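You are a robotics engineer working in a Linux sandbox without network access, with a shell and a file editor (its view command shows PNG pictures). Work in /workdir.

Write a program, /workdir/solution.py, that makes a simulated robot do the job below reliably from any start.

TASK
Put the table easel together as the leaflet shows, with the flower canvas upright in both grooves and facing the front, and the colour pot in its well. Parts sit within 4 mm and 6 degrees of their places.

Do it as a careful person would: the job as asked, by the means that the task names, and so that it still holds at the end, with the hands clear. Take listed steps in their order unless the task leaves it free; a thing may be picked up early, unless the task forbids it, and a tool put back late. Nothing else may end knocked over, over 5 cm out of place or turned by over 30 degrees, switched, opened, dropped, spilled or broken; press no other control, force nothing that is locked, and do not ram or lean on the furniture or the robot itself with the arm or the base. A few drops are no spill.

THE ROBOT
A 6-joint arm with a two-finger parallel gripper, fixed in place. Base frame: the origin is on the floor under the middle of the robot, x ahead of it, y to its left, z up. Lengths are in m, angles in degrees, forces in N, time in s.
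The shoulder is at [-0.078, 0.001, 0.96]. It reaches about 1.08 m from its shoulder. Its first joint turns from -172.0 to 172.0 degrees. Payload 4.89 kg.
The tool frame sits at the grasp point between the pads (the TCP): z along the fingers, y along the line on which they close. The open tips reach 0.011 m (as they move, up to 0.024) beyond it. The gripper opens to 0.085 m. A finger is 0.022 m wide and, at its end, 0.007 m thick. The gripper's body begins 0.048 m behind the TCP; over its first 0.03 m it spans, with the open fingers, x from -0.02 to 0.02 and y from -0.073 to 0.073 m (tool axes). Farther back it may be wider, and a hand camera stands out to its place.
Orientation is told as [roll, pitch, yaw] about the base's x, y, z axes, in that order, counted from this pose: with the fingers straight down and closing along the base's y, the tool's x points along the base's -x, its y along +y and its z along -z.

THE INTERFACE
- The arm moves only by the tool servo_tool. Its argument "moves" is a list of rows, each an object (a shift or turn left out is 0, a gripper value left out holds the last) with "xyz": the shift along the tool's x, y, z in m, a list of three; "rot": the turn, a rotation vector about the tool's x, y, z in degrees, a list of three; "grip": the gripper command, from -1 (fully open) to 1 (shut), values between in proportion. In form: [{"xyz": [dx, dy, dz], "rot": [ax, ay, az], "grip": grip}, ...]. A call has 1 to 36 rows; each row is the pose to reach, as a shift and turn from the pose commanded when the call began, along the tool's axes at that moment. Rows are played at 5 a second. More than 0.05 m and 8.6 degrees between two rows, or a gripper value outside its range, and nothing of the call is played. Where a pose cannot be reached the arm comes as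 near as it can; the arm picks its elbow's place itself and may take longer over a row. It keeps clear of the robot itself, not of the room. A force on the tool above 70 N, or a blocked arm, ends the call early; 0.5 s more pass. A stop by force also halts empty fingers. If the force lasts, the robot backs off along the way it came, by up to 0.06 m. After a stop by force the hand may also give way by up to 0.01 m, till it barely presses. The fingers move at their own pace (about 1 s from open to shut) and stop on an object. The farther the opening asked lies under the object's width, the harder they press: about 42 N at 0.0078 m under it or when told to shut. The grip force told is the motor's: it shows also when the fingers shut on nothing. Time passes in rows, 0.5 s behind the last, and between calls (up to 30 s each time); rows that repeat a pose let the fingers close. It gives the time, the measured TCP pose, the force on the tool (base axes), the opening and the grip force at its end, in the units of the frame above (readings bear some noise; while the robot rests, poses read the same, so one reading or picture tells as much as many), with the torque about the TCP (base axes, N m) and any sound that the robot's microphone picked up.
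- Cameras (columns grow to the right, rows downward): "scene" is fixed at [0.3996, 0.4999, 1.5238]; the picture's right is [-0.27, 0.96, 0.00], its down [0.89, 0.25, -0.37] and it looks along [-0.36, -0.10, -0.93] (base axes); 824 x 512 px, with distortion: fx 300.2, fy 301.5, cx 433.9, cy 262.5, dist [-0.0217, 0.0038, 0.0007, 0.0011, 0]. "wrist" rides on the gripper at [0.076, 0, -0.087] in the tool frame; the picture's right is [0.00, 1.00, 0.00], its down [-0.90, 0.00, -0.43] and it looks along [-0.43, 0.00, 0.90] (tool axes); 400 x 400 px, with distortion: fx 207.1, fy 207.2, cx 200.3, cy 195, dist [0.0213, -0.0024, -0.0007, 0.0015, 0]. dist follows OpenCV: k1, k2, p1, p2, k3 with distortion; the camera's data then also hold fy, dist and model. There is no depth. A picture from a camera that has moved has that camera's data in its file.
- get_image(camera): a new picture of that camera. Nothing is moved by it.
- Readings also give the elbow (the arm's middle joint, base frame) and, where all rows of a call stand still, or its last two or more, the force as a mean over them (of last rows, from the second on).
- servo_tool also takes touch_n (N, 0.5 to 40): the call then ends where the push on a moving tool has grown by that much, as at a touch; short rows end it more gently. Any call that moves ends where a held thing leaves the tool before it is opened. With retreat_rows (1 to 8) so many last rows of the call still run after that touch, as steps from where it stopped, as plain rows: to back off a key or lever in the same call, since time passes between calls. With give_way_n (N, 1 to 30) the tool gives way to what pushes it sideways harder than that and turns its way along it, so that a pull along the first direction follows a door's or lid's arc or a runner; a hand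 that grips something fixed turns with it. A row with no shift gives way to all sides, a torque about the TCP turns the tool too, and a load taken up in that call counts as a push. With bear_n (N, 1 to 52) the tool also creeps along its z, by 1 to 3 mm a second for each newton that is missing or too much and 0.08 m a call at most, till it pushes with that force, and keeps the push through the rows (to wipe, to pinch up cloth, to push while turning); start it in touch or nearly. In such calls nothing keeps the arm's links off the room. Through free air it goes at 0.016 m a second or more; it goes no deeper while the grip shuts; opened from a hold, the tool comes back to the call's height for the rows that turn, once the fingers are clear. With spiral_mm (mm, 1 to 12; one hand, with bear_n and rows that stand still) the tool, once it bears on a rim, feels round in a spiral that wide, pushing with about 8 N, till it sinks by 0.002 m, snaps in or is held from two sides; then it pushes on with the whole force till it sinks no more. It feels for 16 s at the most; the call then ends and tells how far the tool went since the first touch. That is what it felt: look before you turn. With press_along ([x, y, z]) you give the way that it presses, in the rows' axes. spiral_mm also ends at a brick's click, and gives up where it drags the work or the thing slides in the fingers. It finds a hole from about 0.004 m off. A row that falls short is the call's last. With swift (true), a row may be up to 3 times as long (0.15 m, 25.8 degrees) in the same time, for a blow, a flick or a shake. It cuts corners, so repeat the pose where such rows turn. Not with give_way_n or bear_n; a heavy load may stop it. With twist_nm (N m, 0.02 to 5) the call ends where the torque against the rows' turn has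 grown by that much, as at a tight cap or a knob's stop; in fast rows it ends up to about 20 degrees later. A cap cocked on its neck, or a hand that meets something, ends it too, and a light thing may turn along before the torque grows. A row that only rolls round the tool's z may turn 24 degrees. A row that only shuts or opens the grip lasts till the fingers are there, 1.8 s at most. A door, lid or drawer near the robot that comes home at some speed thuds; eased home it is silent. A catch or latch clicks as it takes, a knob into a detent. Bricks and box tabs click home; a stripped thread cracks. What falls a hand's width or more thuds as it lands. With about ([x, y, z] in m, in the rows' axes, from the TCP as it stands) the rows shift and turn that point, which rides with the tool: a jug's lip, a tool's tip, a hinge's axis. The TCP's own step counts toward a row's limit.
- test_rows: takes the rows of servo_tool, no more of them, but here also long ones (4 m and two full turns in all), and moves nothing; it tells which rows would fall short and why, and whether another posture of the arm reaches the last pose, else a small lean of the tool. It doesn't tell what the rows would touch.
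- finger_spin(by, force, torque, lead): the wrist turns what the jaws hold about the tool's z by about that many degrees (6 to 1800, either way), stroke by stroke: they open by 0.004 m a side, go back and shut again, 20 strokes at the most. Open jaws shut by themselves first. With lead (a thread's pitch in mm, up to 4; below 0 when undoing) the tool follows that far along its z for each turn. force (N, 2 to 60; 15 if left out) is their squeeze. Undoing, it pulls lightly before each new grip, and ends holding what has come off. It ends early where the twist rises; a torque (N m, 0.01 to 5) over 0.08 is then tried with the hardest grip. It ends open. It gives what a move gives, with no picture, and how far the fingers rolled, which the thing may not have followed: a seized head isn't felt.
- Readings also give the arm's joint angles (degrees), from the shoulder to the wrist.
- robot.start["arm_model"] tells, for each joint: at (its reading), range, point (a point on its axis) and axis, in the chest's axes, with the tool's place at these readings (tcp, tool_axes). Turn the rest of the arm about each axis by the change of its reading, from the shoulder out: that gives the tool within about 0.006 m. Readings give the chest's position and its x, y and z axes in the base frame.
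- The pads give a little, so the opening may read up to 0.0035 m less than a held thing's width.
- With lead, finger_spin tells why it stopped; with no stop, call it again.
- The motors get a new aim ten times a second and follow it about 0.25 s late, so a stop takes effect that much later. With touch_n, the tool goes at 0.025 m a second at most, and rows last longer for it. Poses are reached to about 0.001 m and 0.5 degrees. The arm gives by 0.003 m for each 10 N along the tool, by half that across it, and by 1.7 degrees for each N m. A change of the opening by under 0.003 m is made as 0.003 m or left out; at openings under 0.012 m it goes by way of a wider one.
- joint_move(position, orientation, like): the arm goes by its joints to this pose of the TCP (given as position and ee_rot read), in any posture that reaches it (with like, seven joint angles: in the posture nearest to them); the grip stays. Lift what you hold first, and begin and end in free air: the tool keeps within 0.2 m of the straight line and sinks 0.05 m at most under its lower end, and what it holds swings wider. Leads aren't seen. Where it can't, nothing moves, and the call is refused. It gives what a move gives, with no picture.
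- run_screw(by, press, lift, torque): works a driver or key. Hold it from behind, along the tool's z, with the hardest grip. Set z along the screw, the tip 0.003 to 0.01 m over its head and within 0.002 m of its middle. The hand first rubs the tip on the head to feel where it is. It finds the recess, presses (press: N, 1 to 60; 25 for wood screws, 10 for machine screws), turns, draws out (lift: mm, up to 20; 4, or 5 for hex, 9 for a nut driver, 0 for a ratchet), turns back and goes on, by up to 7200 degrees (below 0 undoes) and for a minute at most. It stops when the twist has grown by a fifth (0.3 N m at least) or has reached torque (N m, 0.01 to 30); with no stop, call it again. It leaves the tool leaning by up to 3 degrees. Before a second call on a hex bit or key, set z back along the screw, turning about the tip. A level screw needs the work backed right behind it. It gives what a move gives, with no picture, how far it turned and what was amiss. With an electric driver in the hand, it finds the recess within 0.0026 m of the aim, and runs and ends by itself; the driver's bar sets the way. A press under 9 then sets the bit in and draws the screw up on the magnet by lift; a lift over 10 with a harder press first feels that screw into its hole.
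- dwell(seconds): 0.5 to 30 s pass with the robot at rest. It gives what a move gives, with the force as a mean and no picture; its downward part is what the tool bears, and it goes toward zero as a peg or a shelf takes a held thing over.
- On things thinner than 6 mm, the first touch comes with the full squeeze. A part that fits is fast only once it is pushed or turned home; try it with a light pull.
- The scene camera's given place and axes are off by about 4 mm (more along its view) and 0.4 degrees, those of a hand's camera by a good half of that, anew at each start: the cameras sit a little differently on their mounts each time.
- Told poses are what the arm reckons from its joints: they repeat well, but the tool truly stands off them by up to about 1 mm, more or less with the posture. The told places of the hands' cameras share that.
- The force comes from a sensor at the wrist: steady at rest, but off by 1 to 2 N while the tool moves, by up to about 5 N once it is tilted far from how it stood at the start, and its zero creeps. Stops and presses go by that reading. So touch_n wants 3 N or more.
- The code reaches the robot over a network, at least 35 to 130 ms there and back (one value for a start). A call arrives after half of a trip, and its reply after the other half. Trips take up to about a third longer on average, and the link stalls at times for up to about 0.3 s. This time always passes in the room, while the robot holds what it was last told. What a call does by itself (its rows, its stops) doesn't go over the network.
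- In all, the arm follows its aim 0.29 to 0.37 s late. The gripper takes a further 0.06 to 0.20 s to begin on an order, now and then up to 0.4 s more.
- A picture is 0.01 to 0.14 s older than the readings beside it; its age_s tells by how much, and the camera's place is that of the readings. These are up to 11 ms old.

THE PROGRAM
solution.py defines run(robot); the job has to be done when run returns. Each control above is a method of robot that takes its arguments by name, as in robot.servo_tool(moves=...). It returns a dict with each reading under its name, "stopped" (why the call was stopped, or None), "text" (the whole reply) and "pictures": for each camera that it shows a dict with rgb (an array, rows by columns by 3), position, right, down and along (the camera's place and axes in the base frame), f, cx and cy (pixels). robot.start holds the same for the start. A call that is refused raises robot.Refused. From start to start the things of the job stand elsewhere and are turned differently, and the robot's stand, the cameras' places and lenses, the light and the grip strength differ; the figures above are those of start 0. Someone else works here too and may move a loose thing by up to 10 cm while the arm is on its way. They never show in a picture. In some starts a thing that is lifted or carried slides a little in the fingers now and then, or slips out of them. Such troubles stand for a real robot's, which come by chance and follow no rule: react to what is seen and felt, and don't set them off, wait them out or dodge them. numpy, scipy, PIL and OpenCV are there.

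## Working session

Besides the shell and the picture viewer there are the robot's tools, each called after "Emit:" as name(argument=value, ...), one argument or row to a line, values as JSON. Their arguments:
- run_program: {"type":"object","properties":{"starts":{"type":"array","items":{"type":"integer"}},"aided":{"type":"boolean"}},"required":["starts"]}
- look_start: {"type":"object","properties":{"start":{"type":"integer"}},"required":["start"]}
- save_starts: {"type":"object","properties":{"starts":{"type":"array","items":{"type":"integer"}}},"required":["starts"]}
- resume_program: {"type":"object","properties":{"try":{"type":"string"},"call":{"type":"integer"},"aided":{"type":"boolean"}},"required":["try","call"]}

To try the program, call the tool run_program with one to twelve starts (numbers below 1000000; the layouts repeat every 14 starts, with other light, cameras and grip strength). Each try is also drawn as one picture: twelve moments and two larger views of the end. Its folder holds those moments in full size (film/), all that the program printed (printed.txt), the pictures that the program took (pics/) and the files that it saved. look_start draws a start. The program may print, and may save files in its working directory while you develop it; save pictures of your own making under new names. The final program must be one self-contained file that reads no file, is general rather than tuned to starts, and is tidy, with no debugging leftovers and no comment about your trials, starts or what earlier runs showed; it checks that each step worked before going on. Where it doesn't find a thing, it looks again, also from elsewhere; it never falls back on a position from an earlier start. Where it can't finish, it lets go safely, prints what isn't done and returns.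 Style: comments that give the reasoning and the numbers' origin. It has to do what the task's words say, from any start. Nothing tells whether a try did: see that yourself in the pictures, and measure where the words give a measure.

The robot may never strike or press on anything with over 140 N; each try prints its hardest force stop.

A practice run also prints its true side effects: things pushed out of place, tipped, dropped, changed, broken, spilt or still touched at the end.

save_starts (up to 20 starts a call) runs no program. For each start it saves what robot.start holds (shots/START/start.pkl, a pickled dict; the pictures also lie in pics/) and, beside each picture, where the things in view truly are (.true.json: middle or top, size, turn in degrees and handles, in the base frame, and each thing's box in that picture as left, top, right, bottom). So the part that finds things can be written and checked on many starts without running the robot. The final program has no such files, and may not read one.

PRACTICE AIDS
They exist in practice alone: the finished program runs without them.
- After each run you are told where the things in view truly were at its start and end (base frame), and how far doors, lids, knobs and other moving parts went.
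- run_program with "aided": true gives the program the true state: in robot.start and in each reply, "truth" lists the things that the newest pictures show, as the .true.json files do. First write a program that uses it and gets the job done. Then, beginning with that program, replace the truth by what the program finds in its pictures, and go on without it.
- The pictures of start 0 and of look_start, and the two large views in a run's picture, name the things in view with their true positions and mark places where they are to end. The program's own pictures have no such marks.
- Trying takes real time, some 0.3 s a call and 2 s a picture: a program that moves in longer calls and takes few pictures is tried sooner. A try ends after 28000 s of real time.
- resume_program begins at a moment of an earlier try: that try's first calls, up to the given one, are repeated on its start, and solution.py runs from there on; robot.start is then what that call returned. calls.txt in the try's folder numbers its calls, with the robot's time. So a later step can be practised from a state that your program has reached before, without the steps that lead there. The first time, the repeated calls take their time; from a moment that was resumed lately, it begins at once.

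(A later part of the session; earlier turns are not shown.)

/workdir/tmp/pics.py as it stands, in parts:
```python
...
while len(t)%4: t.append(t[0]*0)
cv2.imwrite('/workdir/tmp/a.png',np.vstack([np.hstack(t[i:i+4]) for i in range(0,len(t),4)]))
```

```bash
cd /workdir && cat src/i_look.py src/h_find.py
```

```text
# ----------------------------------------------------------------------------
# Looking about with the hand camera
# ----------------------------------------------------------------------------

# Views of the whole table, as (x, y, bearing) in the board's frame. Later sweeps look into what the first one hides.
SWEEPS = [[(-0.27, 0.02, 90), (0, 0.02, 90), (0.24, 0.02, 90)],
          [(0.3, 0.08, 30), (0.05, 0.12, 0), (-0.1, 0.12, 180), (-0.35, 0.08, 150)],
          [(-0.45, 0.1, 90), (-0.15, 0.15, -90), (0.1, 0.15, -90), (0.4, -0.05, 0)]]
# Views all round the foot, as (distance, bearing, slant). They tell a shifted camera from a turned one.
CALIBRATION_VIEWS = [(0.17, 90, 0), (0.2, 0, 15), (0.33, -90, 0), (0.17, -90, -15), (0.2, 180, 0), (0.25, 90, 30)]
PAINTED = 0.06  # the flowers cover over a tenth of the canvas's front


class OutOfView(Trouble):
    """The hand camera can't be brought to bear on a place."""


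class Lookout:
    """Keeps the room's model true to what the cameras show."""

    def __init__(self, arm, room):
        self.arm, self.room = arm, room
        self.finder = None

    def look(self, target, distance, bearing, slant=0, part=None):
        """A shot of the target; with a part, from where little hides that part. The bearing counts on the board."""
        room = self.room
        tools = list(itertools.islice(room.viewpoints(target, distance, heading(room.board) + bearing, slant),
                                      40 if part else 3))
        if part:
            points = apply(part.pose, part.shape.core)
            tools.sort(key=lambda tool: -min(0.8, room.in_sight(apply(tool, self.arm.mount[:3, 3]), points, part)))
        for tool in tools[:3]:
            if room.route(self.arm.aim, tool, tight=10 * MM):
                room.travel(tool)
                if self.arm.gap < FULL_OPENING - 3 * MM:  # open fingers hide the least
                    self.arm.grip(FULL_OPENING)
                return self.arm.shoot()
        raise OutOfView("found no place to look from")

    def survey(self, sweep):
        return [self.look(apply(self.room.board, [x, y, 0]), 0.42, bearing) for x, y, bearing in sweep]

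    def first_glances(self):
        """Shots that might show the board: from where the arm stands, then from higher up and to either side."""
        arm = self.arm
        shots = [arm.scene(), arm.shoot()]
        yield shots
        high = shift(z=0.15) @ arm.aim
        for swing in (0, -30, -60, 30, 60):
            tool = frame(arm.shoulder) @ turn(Z, swing) @ frame(-arm.shoulder) @ high
            if arm.posture(tool) and not arm.glide(tool):
                shots += [arm.scene(), arm.shoot()]
                yield shots

    def find_board(self):
        """Measures the board, and returns the shots that show it."""
        room = self.room
        for shots in self.first_glances():
            for _ in range(2):
                score, room.board = guess_board(shots)
                if score < 0.35:
                    break
                # Till the kit has been found, the hand keeps above its tallest part.
                room.fixtures = {Shape([slab(400, -200, 200, 0, 190)], spacing=500): room.board}
                shots = self.survey(SWEEPS[0])
                room.board, agreement = fit(BOARD, guess_board(shots)[1], shots, spread((8, 8, 4), (0.1, 0.1, 2)))
                note("board", score, np.array(agreement) * 100)
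                if np.mean(agreement) > 0.6:
                    room.set_board(room.board)
                    self.finder = Finder(room, board_colour(shots, room.board))
                    return shots
        raise Trouble("the work board is not to be seen")

    def search_table(self, part, shots):
        return self.finder.search(part, shots, apply(self.room.board, [0, 0.05, 0]), 0.6, 0.28)

    def take_stock(self):
        """Finds the board and the parts, and calibrates the hand camera on the foot."""
        room, arm, foot = self.room, self.arm, self.room.foot
        overview = self.find_board()
        for shots in itertools.chain([overview], map(self.survey, SWEEPS[1:])):
            if foot.pose is None:
                score, pose = self.finder.find_foot(room.board @ FOOT_ON_BOARD, shots)
                foot.pose = pose if score > CONVINCING else None
            for part in room.parts:
                found = part.pose is None and self.search_table(part, shots)
                if found:
                    part.pose = found[0].pose
            if all(part.pose is not None for part in [foot] + room.parts):
                break
        if foot.pose is None:
            raise Trouble("the easel's foot is not to be found")
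        shots = overview + [self.look(apply(foot.pose, 36 * MM * Z), *view) for view in CALIBRATION_VIEWS]
        arm.mount, foot.pose = calibrate(shots, arm.mount, FOOT, foot.pose, room.things(foot))
        note("calibrated", untwist(inverse(arm.told_mount) @ arm.mount) * 1000, err(FOOT, foot.pose))
        level = shift(z=foot.pose[2, 3] - room.board[2, 3]) @ room.board
        room.set_board(fit(BOARD, level, overview, spread((4, 4, 0.1), (0.05, 0.05, 0.5)))[0])
        note("board", untwist(room.board) * 1000)
        self.refresh(overview)

    def refresh(self, shots, *without):
        """Follows up the loose parts that ought to show in the shots."""
        for part in self.room.parts:
            if part.pose is not None and not part.seated and part not in without:
                clear = self.finder.showing(part, part.pose, shots, 0.8)
                found = clear and self.nearby(part, clear)
                if found:
                    part.pose = found.pose

    def nearby(self, part, shots):
        """A sighting of the part where it was last seen, or else not far from there, or None."""
        found = [self.finder.confirm(part, part.pose, shots)]
        if part.upset or found[0].score <= CONVINCING:  # a wrong side up can be convincing too
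            reach = NEARBY + part.shape.radius
            found += self.finder.search(part, shots, apply(part.pose, part.shape.middle), reach, reach)
        best = max(found, key=lambda sighting: sighting.score)
        return self.finder.centre_lengthwise(part, best, shots) if best.score > CONVINCING else None

    def leads(self, part):
        """Places where the part may be: where it was last seen, then wherever new surveys show its like."""
        if part.pose is not None:
            yield part.pose
        for sweep in SWEEPS:
            shots = self.survey(sweep)
            self.refresh(shots, part)
            for sighting in self.search_table(part, shots)[:2]:
                yield sighting.pose

    def locate(self, part):
        """Measures a loose part from two sides, an upset one from four, and returns these shots."""
        swings = (-130, -40, 40, 130) if part.upset else (-40, 40)
        for part.pose in self.leads(part):
            for _ in range(2):
                middle = apply(part.pose, part.shape.middle)
                bearing = np.degrees(np.arctan2(*(middle - self.arm.shoulder)[1::-1])) - heading(self.room.board)
                shots = []
                for swing in swings:
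                    with contextlib.suppress(OutOfView):
                        shots.append(self.look(middle, 0.18 + part.shape.radius, bearing + swing, 15, part))
                sighting = self.nearby(part, shots) if len(shots) > 1 else None
                if sighting is None:
                    break
                part.pose = sighting.pose
                if np.linalg.norm(apply(part.pose, part.shape.middle) - middle) < 30 * MM:
                    self.refresh(shots, part)
                    return shots
        part.pose, part.upset = None, True
        raise Trouble(f"the {part.name} is not to be found")

    def face_canvas(self, shots):
        """Settles which side of the canvas is its front, by the paint on it."""
        canvas = self.room.part(CANVAS)
        for flip in (None, 0, 180):
            if flip is not None:
                bearing = heading(canvas.pose) + flip + 90 - heading(self.room.board)
                shots = shots + [self.look(apply(canvas.pose, CANVAS.middle), 0.22, bearing, 30)]
            sides = [canvas.pose, canvas.pose @ turn(Z, 180)]
            paint = [self.finder.painted(pose, shots) for pose in sides]
            note("paint", paint)
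            if max(paint) > PAINTED:
                canvas.pose = sides[np.argmax(paint)]
                return
        raise Trouble("the canvas shows no flowers on either side")

    def measure_seated(self, part, shots):
        """Fits a part that has been set on the easel, allowing for the play that it has there."""
        room, place = self.room, self.room.place(part)
        if part.shape is POST:
            # It rocks about the middle of its socket. Half of its last lean is expected, so that errors can't add up.
            pivot = upended(place @ shift(z=SOCKET_DEPTH / 2), part.pose[:3, 2] + Z)
            return self.finder.judge(part, pivot @ shift(z=-SOCKET_DEPTH / 2), shots,
                                     spread((0.3, 0.3, 0.7), (1, 1, 0.01)), pivot)
        guess = upended(shift(z=place[2, 3] - part.pose[2, 3]) @ part.pose, Z)
        doubt = spread((2, 1.5, 3), (3, 3, 0.01) if part.round else (0.5, 0.5, 1.5))  # round parts may sit cocked
        if part.shape is CANVAS and room.part(BAR).seated:
            doubt = spread((0.7, 0.7, 0.2), 0.3)  # it is shut in, and only its side edges show
        return self.finder.judge(part, guess, shots, doubt, frame(apply(guess, part.shape.middle), place[:3, :3]))

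    def sight_easel(self, near, shots):
        """Sightings of the foot and of each part on it, with the easel taken to stand near this pose."""
        room, foot = self.room, self.room.foot
        room.move_easel(near)
        sighting = self.finder.judge(foot, near, shots, spread((2, 2, 0.05), (0.01, 0.01, 0.7)))
        room.move_easel(sighting.pose)
        return {foot: sighting} | {part: self.measure_seated(part, shots) for part in room.parts if part.seated}

    def measure_easel(self, shots):
        """Sightings of the foot and of each part on it, also if the easel has been pushed."""
        foot = self.room.foot
        sightings = self.sight_easel(foot.pose, shots)
        if sightings[foot].score < 1.3 * CONVINCING:  # some way off, half of its edges would still agree
            pushed = self.sight_easel(self.finder.find_foot(foot.pose, shots).pose, shots)
            sightings = max(sightings, pushed, key=lambda found: sum(seen.score for seen in found.values()))
            self.room.move_easel(sightings[foot].pose)
        return sightings

    def inspect(self):
        """Measures the easel from two sides. A part that three such looks don't show there counts as loose again."""
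        room, foot = self.room, self.room.foot
        unseen = [foot] + [part for part in room.parts if part.seated]
        for bearings in ((55, 125), (35, 145), (75, 105)):
            facing = heading(inverse(room.board) @ foot.pose)
            shots = [self.look(apply(foot.pose, 0.11 * Z), 0.26, facing + bearing, 45) for bearing in bearings]
            for part, seen in self.measure_easel(shots).items():
                if part in unseen and seen.score > (0.8 if part is foot else 0.6) * CONVINCING:
                    part.pose = seen.pose
                    unseen.remove(part)
                    note("misfit", part.name, "%.2f" % room.misfit(part), (inverse(room.place(part)) @ part.pose @ frame(part.shape.middle))[:3, 3] * 1000 - part.shape.middle * 1000)
            if not unseen:
                return shots
        if foot in unseen:
            raise Trouble("the easel is no longer to be seen")
        for part in unseen:
            part.pose, part.seated = None, False
        return shots


# ----------------------------------------------------------------------------
# Finding parts in pictures
# ----------------------------------------------------------------------------

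Sighting = collections.namedtuple("Sighting", "score pose")
CONVINCING = 0.4  # for the share of the edges that show, times the share of the outline with the right colour
NEARBY = 0.14     # someone may move a thing by 0.1 m


class Finder:
    def __init__(self, room, white_point):
        self.room, self.white_point = room, white_point

    def colour(self, part, shot):
        if part.material not in shot.masks:
            shot.masks[part.material] = likeness(shot, self.white_point, part.material)
        return shot.masks[part.material]

    def showing(self, part, pose, shots, share=0.25):
        """Those shots in which the part would show at this pose."""
        points, others = apply(pose, part.shape.core), self.room.things(part)
        return [shot for shot in shots if shot.sees(points, others).mean() > share]

    def judge(self, part, guess, shots, doubt, pivot=None, in_front=False):
        """Fits the part near the guess, and scores how well its edges and its colour agree."""
        # The ledge covers most of the foot.
        shots = shots if in_front else self.showing(part, guess, shots, 0.1 if part.shape is FOOT else 0.25)
        others = [] if in_front else self.room.things(part)
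        if not shots:
            return Sighting(0.0, guess)
        pose, agreement = fit(part.shape, guess, shots, doubt, others, pivot)
        points = apply(pose, part.coloured)
        fills = [shot.sample(self.colour(part, shot), points[None])[0][seen].mean() if seen.any() else 0
                 for shot in shots for seen in [shot.sees(points, others)]]
        note("judge", part.name, np.array(agreement) * 100, np.array(fills) * 100, err(part.shape, pose))
        # The foot's top is so like the board in colour that only its edges tell.
        # A part on the easel may look bleached, from one side or under a lamp; very good edges make up for that.
        fill = 0.8 if part.shape is FOOT else max(np.mean(fills), 0.3) if part.seated else min(fills)
        return Sighting(np.mean(agreement) * fill, pose)

    def lay(self, part, rough):
        """The part at rest on the board or the table, near this rough pose, and how far off that may be."""
        shape, board = part.shape, self.room.board
        up, middle = rough[2, :3], apply(rough, shape.middle)
        axes = [Z, -Z, unit(up * [1, 1, 0])] if part.round else [X, Y, Z, -X, -Y, -Z]
        swing = Rotation.align_vectors([Z], [rough[:3, :3] @ max(axes, key=lambda axis: axis @ up)])[0]
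        pose = frame(middle, swing.as_matrix() @ rough[:3, :3]) @ frame(-shape.middle)
        pose = shift(z=board[2, 3] - apply(pose, shape.corners)[:, 2].min()) @ pose
        share = (BOARD.distance(apply(inverse(board) @ pose, shape.core) * [1, 1, 0] - 4 * MM * Z) < 0).mean()
        if 0 < share < 0.7:  # astride the board's edge it may slope, by as much as an earlier fit has found
            return rough if swing.magnitude() > np.radians(2) else shift(z=-3 * MM) @ pose, spread((5, 5, 3), (4, 4, 6))
        tilt = 1.2 if shape is POST else 0.3  # the posts are loose in their stand
        return shift(z=0 if share else BOARD.boxes[0, 2, 0]) @ pose, spread((5, 5, 0.7), (tilt, tilt, 6))

    def confirm(self, part, rough, shots):
        """Fits the part near a rough pose: at rest on the floor or, if it is upset, also leaning on something."""
        guess, doubt = self.lay(part, rough)
        sightings = [self.judge(part, guess, shots, doubt)]
        if part.upset:
            leaning = self.judge(part, rough, shots, spread(3, 3))
            # A free fit always hugs the edges a little better, without being the truer for it.
            sightings.append(leaning._replace(score=leaning.score - 0.05))
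        score, pose = max(sightings, key=lambda sighting: sighting.score)
        if part.shape is POST and pose[2, 2] < -0.5:
            pose = pose @ END_FOR_END
        sunk = max(0, -self.room.floor_gap(apply(pose, part.shape.corners)))
        return Sighting(score, shift(z=sunk) @ pose)

    def centre_lengthwise(self, part, sighting, shots):
        """The best of the sighting and its like further along the part, as long edges agree wherever it is put."""
        if part.shape not in (LEDGE, BAR) or sighting.score > 0.85:
            return sighting
        shifted = [self.confirm(part, sighting.pose @ shift(x * MM), shots) for x in (-30, -20, -10, 10, 20, 30)]
        return max([sighting] + shifted, key=lambda other: other.score)

    def homes(self, part):
        """The places that the board is laid out to give the part, which are worth a look first."""
        places = {CANVAS: [CANVAS_STAND_ON_BOARD], POST: [POST_STAND_ON_BOARD @ shift(x * MM) for x in (35, -35)]}
        return [self.room.board @ place for place in places.get(part.shape, [])]

    def level_guesses(self, part, shots, centre, half_x, half_y):
        """Poses at which the part's footprint, standing or lying as it was laid out, matches its colour."""
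        board, others = self.room.board, self.room.things(part)
        for up in part.rests[:2 if part.round else 1]:
            rest = part.shape.resting(up)
            height = apply(rest, part.shape.corners)[:, 2].max()
            level = max(height / 2, height - 15 * MM)
            chart = Chart(frame(centre * [1, 1, 0] + (board[2, 3] + level - 3 * MM) * Z, board[:3, :3]),
                          half_x, half_y, 2.5 * MM)
            values, count = chart.paint(shots, lambda shot: self.colour(part, shot), others)

            def footprint(points):
                return np.any([part.shape.distance(apply(inverse(rest), points + z * Z)) < 0
                               for z in np.linspace(2 * MM, height - 2 * MM, 3)], axis=0)

            yaws = [0] if up is Z and part.round else range(0, 360, 6 if part.shape.radius > 0.05 else 30)
            score, yaw = chart.match(values, (count > 0) & self.room.over_table(chart.points), footprint,
                                     part.shape.radius, 10 * MM, yaws)
            for value, place in chart.peaks(score, yaw, 2, 0.02):
                if value > 0.2:
                    yield from (place @ turn(Z, flip) @ rest for flip in ((0,) if up is Z else (0, 180)))

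    def find_foot(self, around, shots):
        """The best sighting of the foot near a pose. It is sought by its edges, as it is nearly the board's colour."""
        chart, fields = Chart(around, NEARBY, NEARBY, 4 * MM), [edge_field(shot) for shot in shots]
        offsets, yaws = (chart.points - around[:3, 3]).reshape(-1, 1, 3), np.arange(-36, 37, 3)

        def merit(pose, shot, field):
            points, tangents = (column[::6] for column in FOOT.edges(apply(inverse(pose), shot.eye)))
            run = shot.project(apply(pose, points + MM * tangents)) - shot.project(apply(pose, points))
            twice = 2 * np.arctan2(run[:, 1], run[:, 0])
            seen = shot.sample(field, apply(pose, points) + offsets)
            return (seen * np.c_[np.cos(twice), np.sin(twice)]).mean((1, 2))

        merits = np.array([sum(merit(around @ turn(Z, yaw), *view) for view in zip(shots, fields)) for yaw in yaws])
        merits = merits.reshape(-1, *chart.points.shape[:2])
        peaks = chart.peaks(merits.max(0), yaws[merits.argmax(0)], 4, 10 * MM)
        return max((self.confirm(self.room.foot, guess, shots) for _, guess in peaks), key=lambda seen: seen.score)

    def unexplained(self, part, shot):
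        """The part's colour in the shot, toned down where a known part of the same material accounts for it."""
        known = np.zeros(shot.rgb.shape[:2], np.uint8)
        for other in [self.room.foot] + self.room.parts:
            if other is not part and other.material == part.material and other.pose is not None:
                for hull in other.shape.hulls:
                    pixels = shot.project(apply(other.pose, hull)).clip(-1e4, 1e4)
                    cv2.fillConvexPoly(known, cv2.convexHull(pixels.round().astype(np.int32)), 1)
        return self.colour(part, shot) * np.where(ndimage.maximum_filter(known, 5), np.float32(0.4), 1)

    def carve(self, part, shots, layers):
        """How well each point, in layers of a grid, has the part's colour in all the shots that see it."""
        others, masks = self.room.things(part), [self.unexplained(part, shot) for shot in shots]
        for points in layers:
            seen = np.array([shot.sees(points, others) for shot in shots])
            colours = np.array([shot.sample(mask, points) for shot, mask in zip(shots, masks)])
            # Fewer than two views tell little either way.
            belief = np.where(seen, colours, 1).min(0) * np.array([0.15, 0.3, 1])[seen.sum(0).clip(0, 2)]
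            yield belief * self.room.over_table(points)

    def free_guesses(self, part, shots, centre, half_x, half_y):
        """Poses of any attitude in which the part fills space that has its colour from all sides."""
        board, shape, cell = self.room.board, part.shape, max(3 * MM, half_x / 120)
        chart = Chart(frame(centre * [1, 1, 0] + (board[2, 3] - 7 * MM) * Z, board[:3, :3]), half_x, half_y, cell)
        volume = np.array(list(self.carve(part, shots, (chart.points + z * Z for z in np.arange(0, 0.2, cell))))).T
        volume = ndimage.gaussian_filter(volume, 0.7) + ndimage.gaussian_filter(volume, 2.5)
        random, points, count = np.random.default_rng(0), (part.coloured[:100] - shape.middle) / cell, 1200

        def merit(middles, turns):
            cells = middles[:, None] + points @ turns.as_matrix().transpose(0, 2, 1)
            return ndimage.map_coordinates(volume, cells.transpose(2, 0, 1), order=1).mean(1)

        # A swarm of poses starts where the colour is, and each climbs by ever smaller random steps.
        odds = volume.ravel().astype(float) ** 6 + 1e-12
        middles = np.c_[np.unravel_index(random.choice(volume.size, count, p=odds / odds.sum()), volume.shape)] * 1.0
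        turns = Rotation.random(count, random_state=0)
        merits = merit(middles, turns)
        for step in np.geomspace(0.4, 0.02, 80):
            moved = middles + random.normal(size=(count, 3)) * step * shape.radius / cell / 2
            turned = Rotation.from_rotvec(random.normal(size=(count, 3)) * step) * turns
            trials = merit(moved, turned)
            better = trials > merits
            middles[better], turns[better], merits[better] = moved[better], turned[better], trials[better]
        # Colour alone does not tell which side is up, so all the unlike poses go on to be judged by their edges.
        kept = []
        for k in np.argsort(-merits)[:count // 2]:
            axes = turns[k].as_matrix()
            marks = np.r_[middles[k] * cell / (15 * MM), 2.2 * axes[:, 2], 2.2 * axes[:, 1] * (not part.round)]
            if len(kept) < 24 and merits[k] > 0.5 and all(np.linalg.norm(marks - other) > 1 for other in kept):
                kept.append(marks)
                yield chart.pose @ frame(chart.local[0, 0] + middles[k] * cell, axes) @ frame(-shape.middle)

    def sift(self, part, guesses, shots):
        """The likeliest few of these guesses at a fallen part, or of their look-alikes turned over."""
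        middle, size = frame(part.shape.middle), np.ptp(part.shape.corners, axis=0)
        doubt = spread(4, np.where(size > 0.6 * size.max(), 12, 3))  # the turn about a long axis is the least sure
        for keep, turns in ((3, [0]), (4, [0, 90, 180, 270])):
            pivots = [guess @ middle @ turn(X, degrees) for guess in guesses for degrees in turns]
            sightings = [self.judge(part, pivot @ inverse(middle), shots, doubt, pivot) for pivot in pivots]
            guesses = [sighting.pose for sighting in sorted(sightings, key=lambda sighting: -sighting.score)[:keep]]
        return guesses

    def search(self, part, shots, *stretch):
        """The convincing sightings of the part in a stretch of the table (centre, half x, half y), the best first."""
        found = [self.confirm(part, home, shots) for home in self.homes(part)]
        if not any(sighting.score > CONVINCING for sighting in found):
            found += [self.confirm(part, guess, shots) for guess in self.level_guesses(part, shots, *stretch)]
        if part.upset:
            guesses = [self.room.place(part), *self.free_guesses(part, shots, *stretch)]
            found += [self.confirm(part, guess, shots) for guess in self.sift(part, guesses, shots)]
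        return sorted((s for s in found if s.score > CONVINCING), key=lambda sighting: -sighting.score)

    def painted(self, pose, shots):
        """The share of the canvas's front that is brightly coloured, were it at this pose; 0 if unseen."""
        face = Chart(pose @ shift(0, -6 * MM, 45 * MM) @ turn(X, 90), 50 * MM, 35 * MM, 2 * MM)
        shares = []
        for shot in shots:
            seen = shot.sees(face.points, self.room.things(self.room.part(CANVAS)))
            if seen.mean() > 0.4 and angle(shot.eye - face.pose[:3, 3], face.pose[:3, 2]) < 72:
                colours = shot.sample(shot.log, face.points)[seen]
                tints = colours - colours.mean(1, keepdims=True)
                shares.append((np.linalg.norm(tints - np.median(tints, axis=0), axis=1) > 0.1).mean())
        return max(shares, default=0.0)
```

```bash
cd /workdir && cat > tmp/pf.py <<'E'
# usage: pf.py RUN n,n,n  (file numbers in pics/)
import sys,cv2,glob,numpy as np
r=sys.argv[1];t=[]
for n in sys.argv[2].split(','):
    f=glob.glob(f'/workdir/runs/{r}/pics/{int(n):03d}_*.png')[-1]
    im=cv2.imread(f);im=cv2.resize(im,(im.shape[1]*400//im.shape[0],400))[:,:400].copy()
    cv2.putText(im,n,(4,16),0,.5,(0,255,255),1);t.append(im)
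while len(t)%4: t.append(t[0]*0)
cv2.imwrite('/workdir/tmp/a.png',np.vstack([np.hstack(t[i:i+4]) for i in range(0,len(t),4)]))
E
python3 tmp/pf.py 035_start152 17,43,51,53,55,73,75,78,83,85,90,94 && echo ok; cat tmp/hook.py | head -80; cat build.py
```

```text
ok


_plain_run = run
def run(robot):
    import pickle, time, builtins
    global print
    log = [("start", {}, robot.start)]
    trace = open("trace.txt", "w")
    def note(*a):
        builtins.print(*a, file=trace, flush=True)
    def loud(*a):
        note("!!", *a); builtins.print(*a)
    print = loud
    globals()["note"] = note
    class Spy:
        start, Refused = robot.start, robot.Refused
        def __getattr__(self, name):
            def call(**k):
                r = getattr(robot, name)(**k)
                log.append((name, k, r))
                if name != "get_image":
                    m = k.get("moves", [{}])
                    note("   #%d %s t=%.1f n=%d %s p=%s r=%s F=%s gap=%s %s" % (len(log) - 1, name[:5], r["clock"], len(m), {a: b for a, b in k.items() if a != "moves"} or ("grip" if "grip" in m[0] else ""), r["position"], r["ee_rot"], r["wrist_force"], r["finger_gap"], (r["stopped"] or "")[:70]), " ".join(l[:150] for l in r["text"].split("\n") if "sound" in l or "heard" in l or "out of reach" in l))
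                else:
                    note("   #%d picture %d" % (len(log) - 1, sum(l[0] == "get_image" for l in log)))
                    globals()["TRUTH"] = r.get("truth")
                return r
            return call
    np.set_printoptions(precision=1, suppress=True, linewidth=200)
    try:
        _plain_run(Spy())
    finally:
        pickle.dump(log, open("log.pkl", "wb"))
        note("cpu", time.process_time())


TRUTH = None
def err(shape, pose):
    """Offset of an estimate from the nearest true thing of its kind, in mm."""
    name = {POST: "post", KNOB: "knob", LEDGE: "ledge", CANVAS: "canvas", BAR: "bar", POT: "pot", FOOT: "foot"}[shape]
    m = apply(pose, shape.middle)
    if shape is FOOT: m = apply(pose, [0, -0.0075, 0.018])
    c = [t for t in TRUTH or [] if t["name"].split()[-1] == name]
    s = "at %s tilt %.1f yaw %.1f" % (m * 1000, angle(pose[:3, 2], Z), heading(pose))
    if c:
        t = min(c, key=lambda t: np.linalg.norm(m - t["centre"]))
        s += " ERR %s true tilt %s yaw %s" % ((m - t["centre"]) * 1000, t["tilt"], t["yaw"])
    return s
import glob,sys,re
s=''.join(open(f).read() for f in sorted(glob.glob('/workdir/src/*.py')))
if 'dev' in sys.argv:
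    s+=open('/workdir/tmp/hook.py').read()
    for a in sys.argv[2:]: s+=open('/workdir/tmp/drops.py').read()+'DROPS = '+a+'\n'
else: s=re.sub(r'(?m)^ *note\(.*\n','',s)
compile(s,'solution.py','exec')
open('/workdir/solution.py','w').write(s); print(len(s.split('\n')),'lines')
```

View /workdir/tmp/a.png

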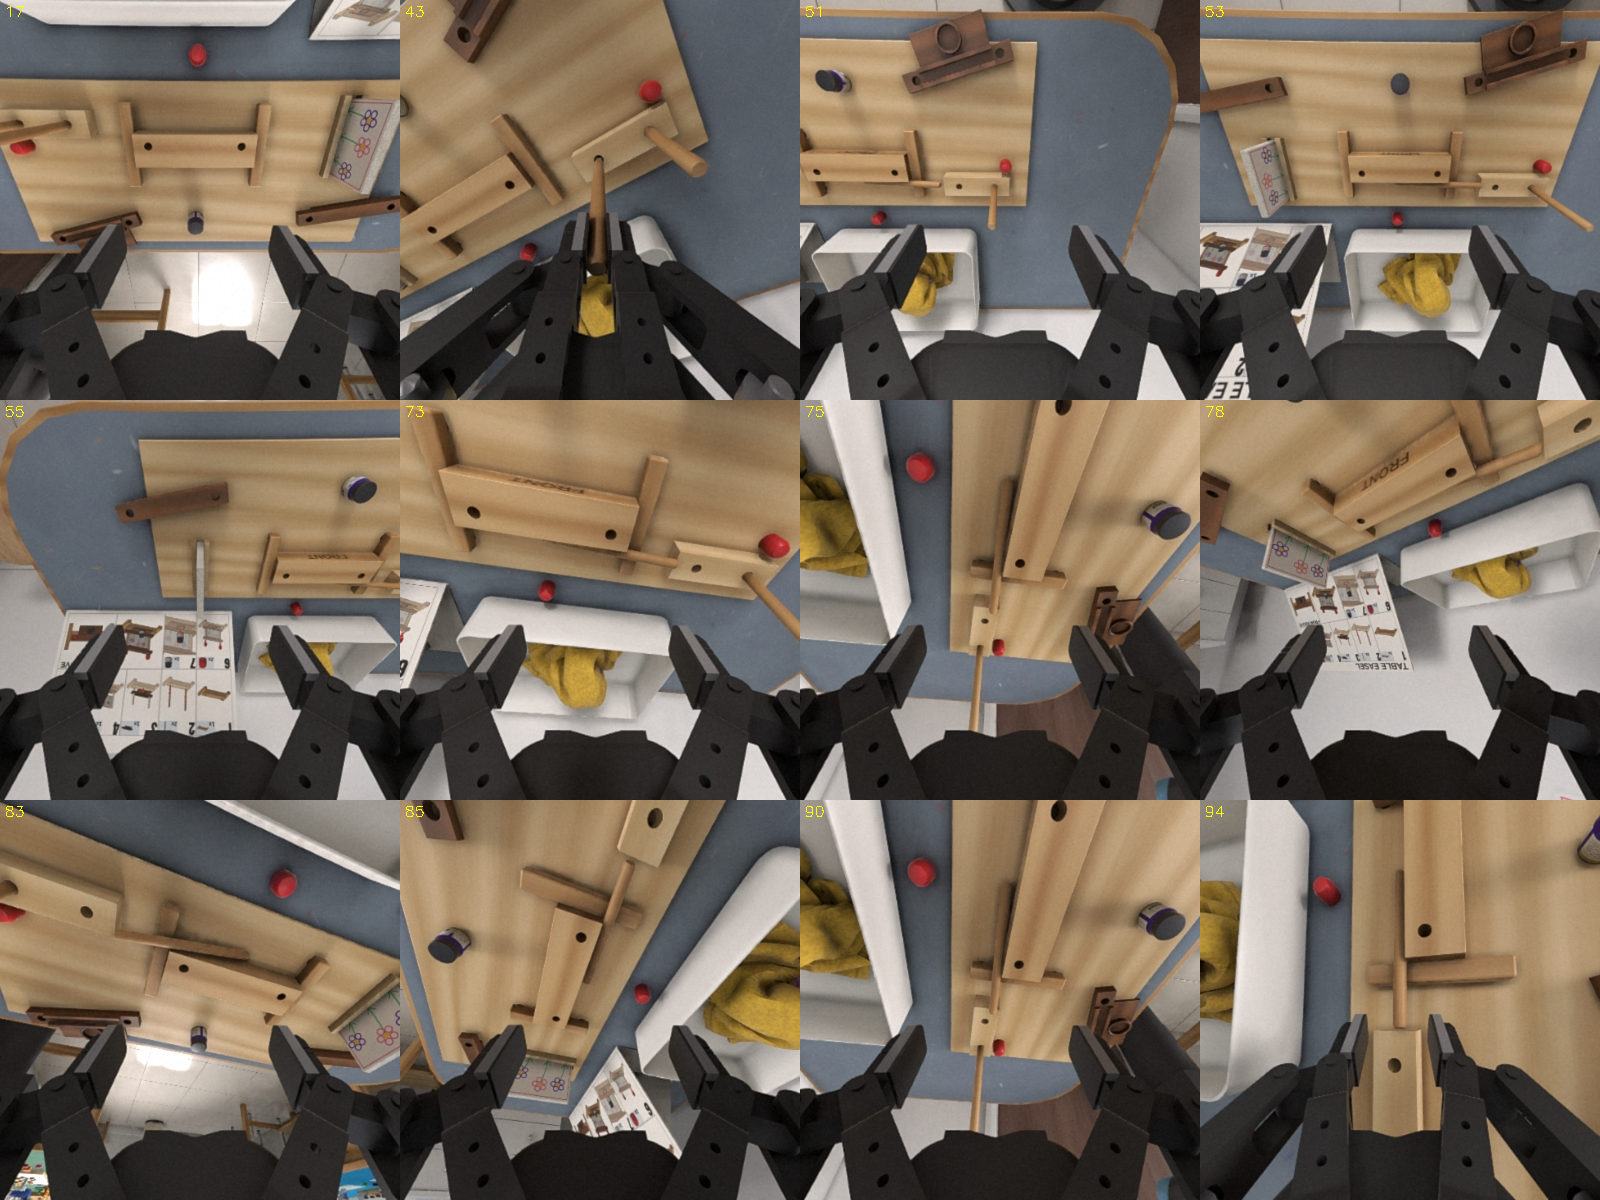

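```bash
cd /workdir && python3 build.py dev
```

```text
2120 lines
```

Emit:
run_program(
  starts=[152],
)

```text
start 152: the program ran to its end; ended at 517 s after 241 calls; force stops 0; side effects: none; picture: runs/036_start152/film.png
truly, at the start (base frame, m): easel post middle [0.305, 0.627, 0.834], turned 0.0 degrees; post knob middle [0.213, 0.59, 0.763], turned 92.0 degrees; easel post middle [0.235, 0.627, 0.834], turned 0.0 degrees; post knob middle [0.499, 0.718, 0.754], turned 75.0 degrees; easel ledge middle [0.302, 0.401, 0.759], turned 16.0 degrees; flower canvas middle [0.735, 0.602, 0.794], turned -90.0 degrees; clamp bar middle [0.782, 0.469, 0.759], turned 11.0 degrees; sealed colour pot middle [0.495, 0.447, 0.769], turned 0.0 degrees
truly, at the end (base frame, m): easel post middle [0.567, 0.597, 0.84], turned -13.0 degrees; post knob middle [0.423, 0.598, 0.925], turned 92.0 degrees; easel post middle [0.423, 0.597, 0.84], turned 0.0 degrees; post knob middle [0.567, 0.597, 0.925], turned -29.0 degrees; easel ledge middle [0.495, 0.573, 0.795], turned 0.0 degrees; flower canvas middle [0.495, 0.598, 0.844], turned 0.0 degrees; clamp bar middle [0.496, 0.598, 0.893], turned 0.0 degrees; sealed colour pot middle [0.495, 0.557, 0.81], turned 61.0 degrees; easel foot middle [0.495, 0.589, 0.767], turned 0.0 degrees; easel work board middle [0.495, 0.537, 0.759], turned 0.0 degrees; painting shirt middle [0.436, 0.885, 0.776], its own corners (two of the hem, then the upper outer ends) [[0.44, 0.806, 0.745], [0.432, 0.878, 0.745], [0.534, 0.934, 0.745], [0.359, 0.83, 0.745]], the middle of its top edge [0.459, 0.969, 0.749], 21% lying open; washing tub middle [0.445, 0.882, 0.782], turned 0.0 degrees
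The easel is together.
```

```bash
cd /workdir && python3 tmp/pf.py 035_start152 97,99,102,104,109,112,174,187,189,191,196,198,236,239,243,245 && echo ok
```

```text
ok
```

View /workdir/tmp/a.png

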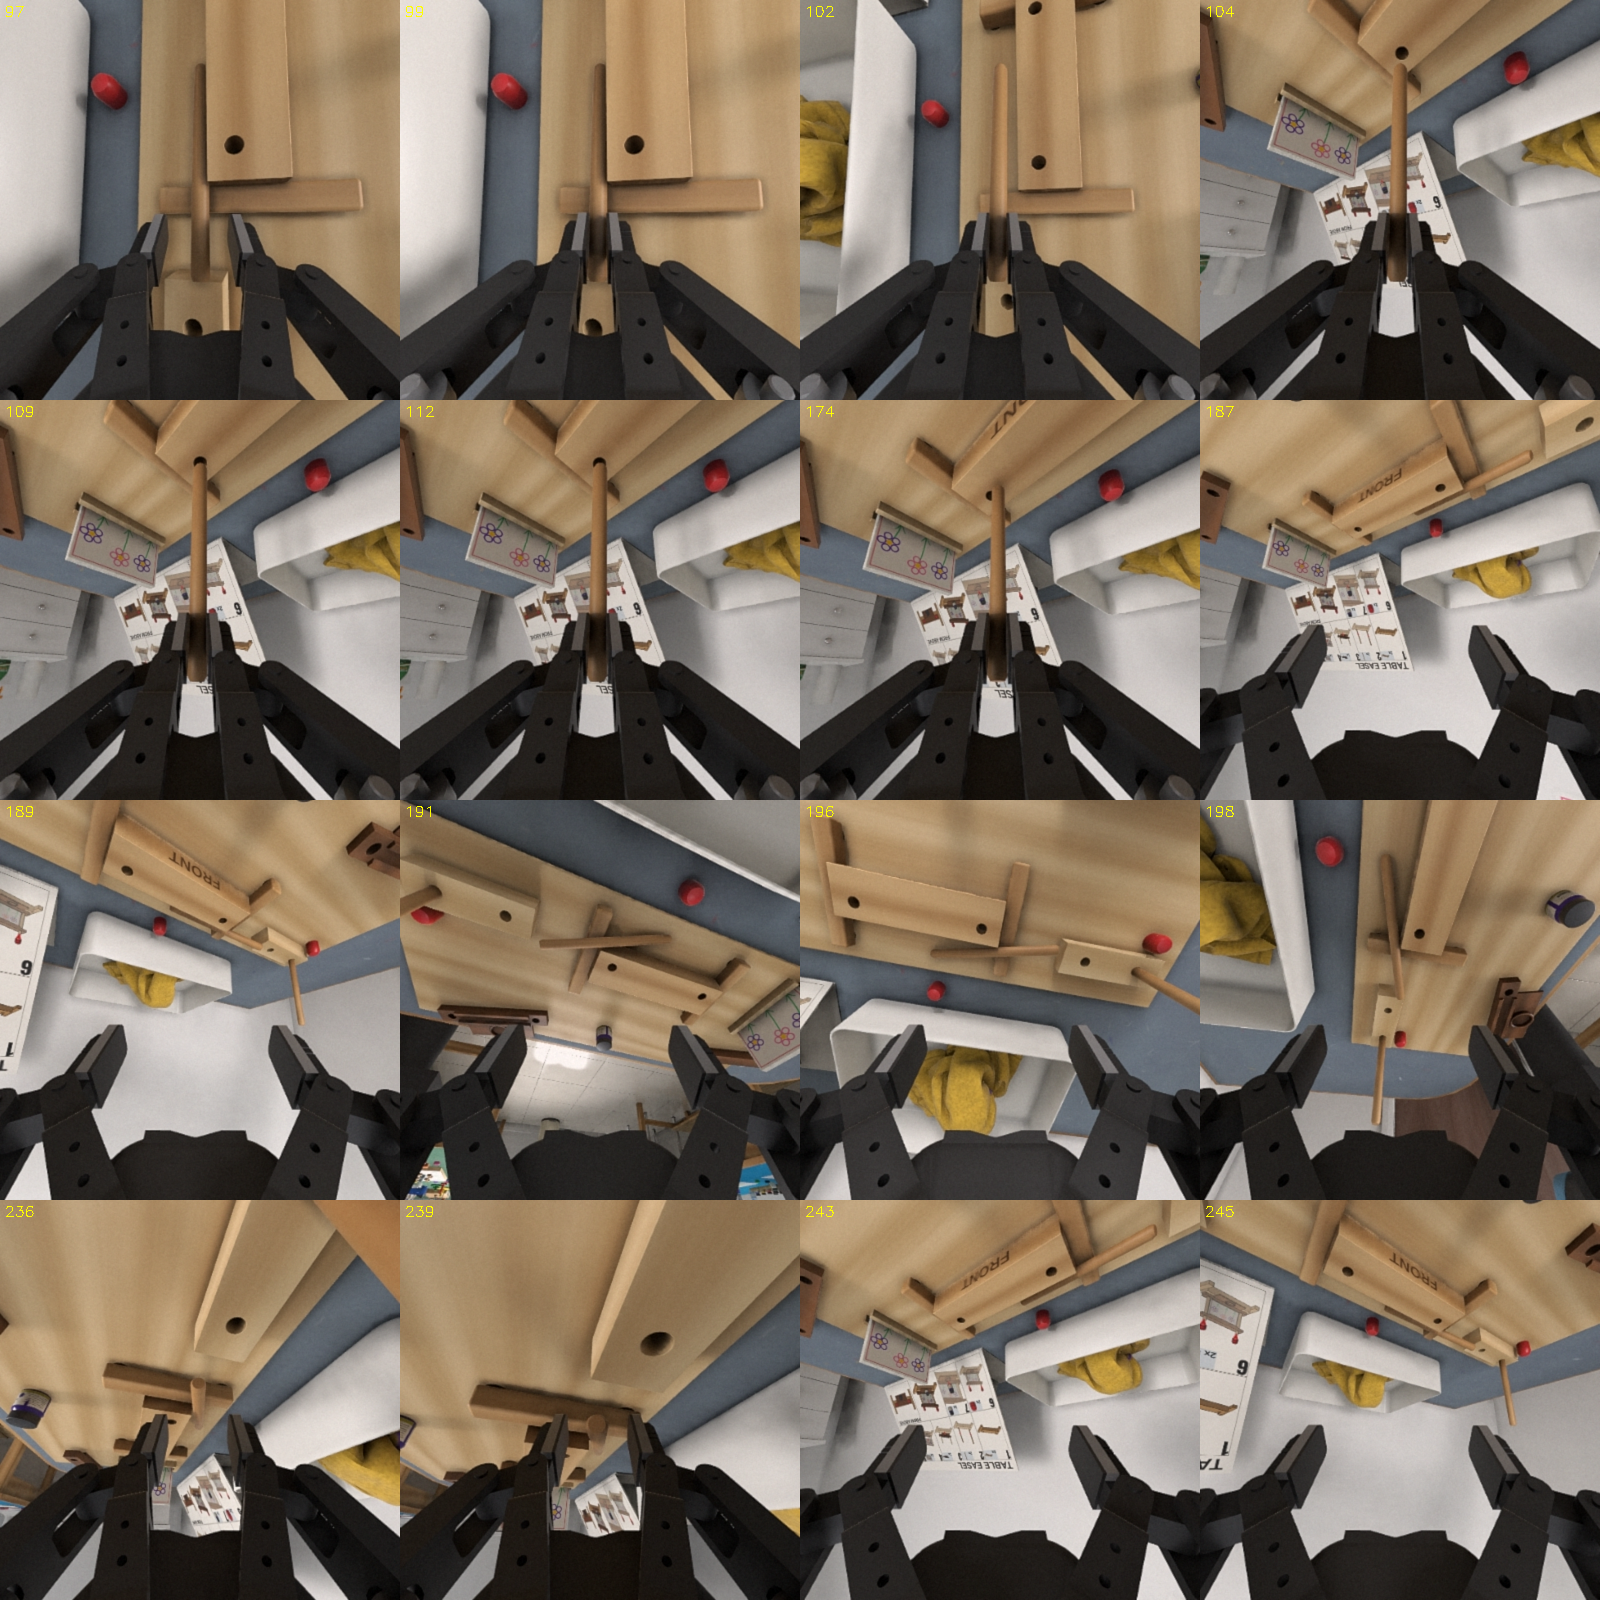

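```bash
cd /workdir; cat runs/035_start152/pics/099_wrist.json; echo; cat tmp/dev.py
```

```text
{"position": [0.3771, 0.5872, 0.9144], "right": [-0.0119, -0.9685, -0.2488], "down": [-0.9937, 0.0391, -0.1046], "along": [0.1111, 0.246, -0.9629], "f": 207.1, "cx": 200.3, "cy": 195.0, "fy": 207.2, "dist": [0.0213, -0.0024, -0.0007, 0.0015, 0], "model": "radial", "age_s": 0.029}
import glob,pickle,json,time,sys,os
for f in sorted(glob.glob('/workdir/src/[a-y]_*.py')): exec(compile(open(f).read(),f,'exec'))
np.set_printoptions(precision=3,suppress=True,linewidth=200)
def ori(e): return Rotation.from_euler('xyz',e,degrees=True).as_matrix()@np.diag([-1.,1,-1])
class Replay:
    """Feeds a logged try back to the program."""
    class Refused(Exception): pass
    def __init__(s,run):
        s.log=pickle.load(open(f'/workdir/runs/{run}/log.pkl','rb'));s.start=s.log[0][2];s.k=0
    def __getattr__(s,name):
        def call(**kw):
            s.k+=1
            if s.k>=len(s.log): raise StopIteration('log ended')
            n,k,r=s.log[s.k]
            if n!=name: raise StopIteration(f'diverged at {s.k}: {name} vs {n}')
            return r
        return call
def shots_of(run):
    R=Replay(run);arm=Arm(R);out=[]
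    while R.k+1<len(R.log):
        n,k,r=R.log[R.k+1]
        if n=='get_image':
            s=arm.shoot() if k['camera']=='wrist' else arm.scene();s.truth=r.get('truth');s.call=R.k;out.append(s)
        else: R.k+=1;arm._read(r)
    return arm,out
def draw(shot,items,z=2,crop=None):
    im=cv2.resize(shot.rgb[...,::-1].astype(np.uint8),None,fx=z,fy=z,interpolation=cv2.INTER_CUBIC);uvs=[]
    for shape,pose,*c in items:
        P=apply(pose,shape.edges(apply(inverse(pose),shot.eye))[0]);uv=shot.project(P[shot.sees(P)]);uvs.append(uv)
        for u in (uv+.5)*z-.5: cv2.circle(im,tuple(u.round().astype(int).tolist()),0 if z<3 else 1,c[0] if c else (255,255,0),-1)
    if crop:
        m=((np.vstack(uvs).min(0)+np.vstack(uvs).max(0))/2*z).astype(int) if sum(map(len,uvs)) else np.array([200*z]*2);im=np.pad(im,((crop,crop),(crop,crop),(0,0)))[m[1]+crop//2:m[1]+crop//2+crop,m[0]+crop//2:m[0]+crop//2+crop]
    return im
def mont(tiles,n,out='/workdir/tmp/a.png'):
    h=max(i.shape[0] for i in tiles);w=max(i.shape[1] for i in tiles)
    t=[np.pad(i if i.ndim==3 else np.dstack([i]*3),((0,h-i.shape[0]+2),(0,w-i.shape[1]+2),(0,0))) for i in tiles]
    while len(t)%n: t.append(t[0]*0)
    cv2.imwrite(out,np.vstack([np.hstack(t[i:i+n]) for i in range(0,len(t),n)]))
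RUNS=['010_start0']+['011_start%d'%n for n in (15,16,17,18,47,20,21,22,23,24,25,26)]
SH={'post':POST,'knob':KNOB,'ledge':LEDGE,'canvas':CANVAS,'bar':BAR,'pot':POT}
def true_pose(t):
    sh=SH[t['name'].split()[-1]];P=frame(t['centre'])@turn(Z,t['yaw'])
    if t['tilt']>60: P=P@turn(X,90)
    elif t['tilt']>5: P=P@turn(Y,-t['tilt'])
    return sh,P@frame(-sh.middle)
def data():
    D={}
    if os.path.exists('/workdir/tmp/mounts.pkl'): M=pickle.load(open('/workdir/tmp/mounts.pkl','rb'))
    else: M={}
    for run in RUNS:
        arm,S=shots_of(run);T={}
        for s in S:
            for t in s.truth:
                if 'yaw' in t: T[(t['name'],tuple(t['centre']))]=t
        b=[t for t in T.values() if 'board' in t['name']][0];B=frame([*b['centre'][:2],.749])
        if run not in M: M[run]=calibrate(S[3:9],arm.mount,FOOT,B@FOOT_ON_BOARD,[])[0]
        for s in S: s.camera=s.tool@M[run]
        D[run]=(S,[t for t in T.values() if t['name'].split()[-1] in SH],B)
    pickle.dump(M,open('/workdir/tmp/mounts.pkl','wb'))
    return D
def note(*a): pass
def err(*a): pass
def room_from(run):
    """Room with true poses from the first sighting of each thing in a dev run (calibrated shots too)."""
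    arm,S=shots_of(run)
    import re
    m=[l for l in open(f'/workdir/runs/{run}/trace.txt') if l.startswith('calibrated')][0]
    arm.mount=arm.told_mount@twist(np.array(re.search(r'\[(.*?)\]',m).group(1).split(),float)/1000)
    for s in S:
        if s.tool is not None: s.camera=s.tool@arm.mount
    room=Room(arm);m=[l for l in open(f'/workdir/runs/{run}/trace.txt') if l.startswith('board [')][0]
    room.set_board(twist(np.array(re.search(r'\[(.*?)\]',m).group(1).split(),float)/1000));room.foot.pose=room.board@FOOT_ON_BOARD
    return arm,room,S
```

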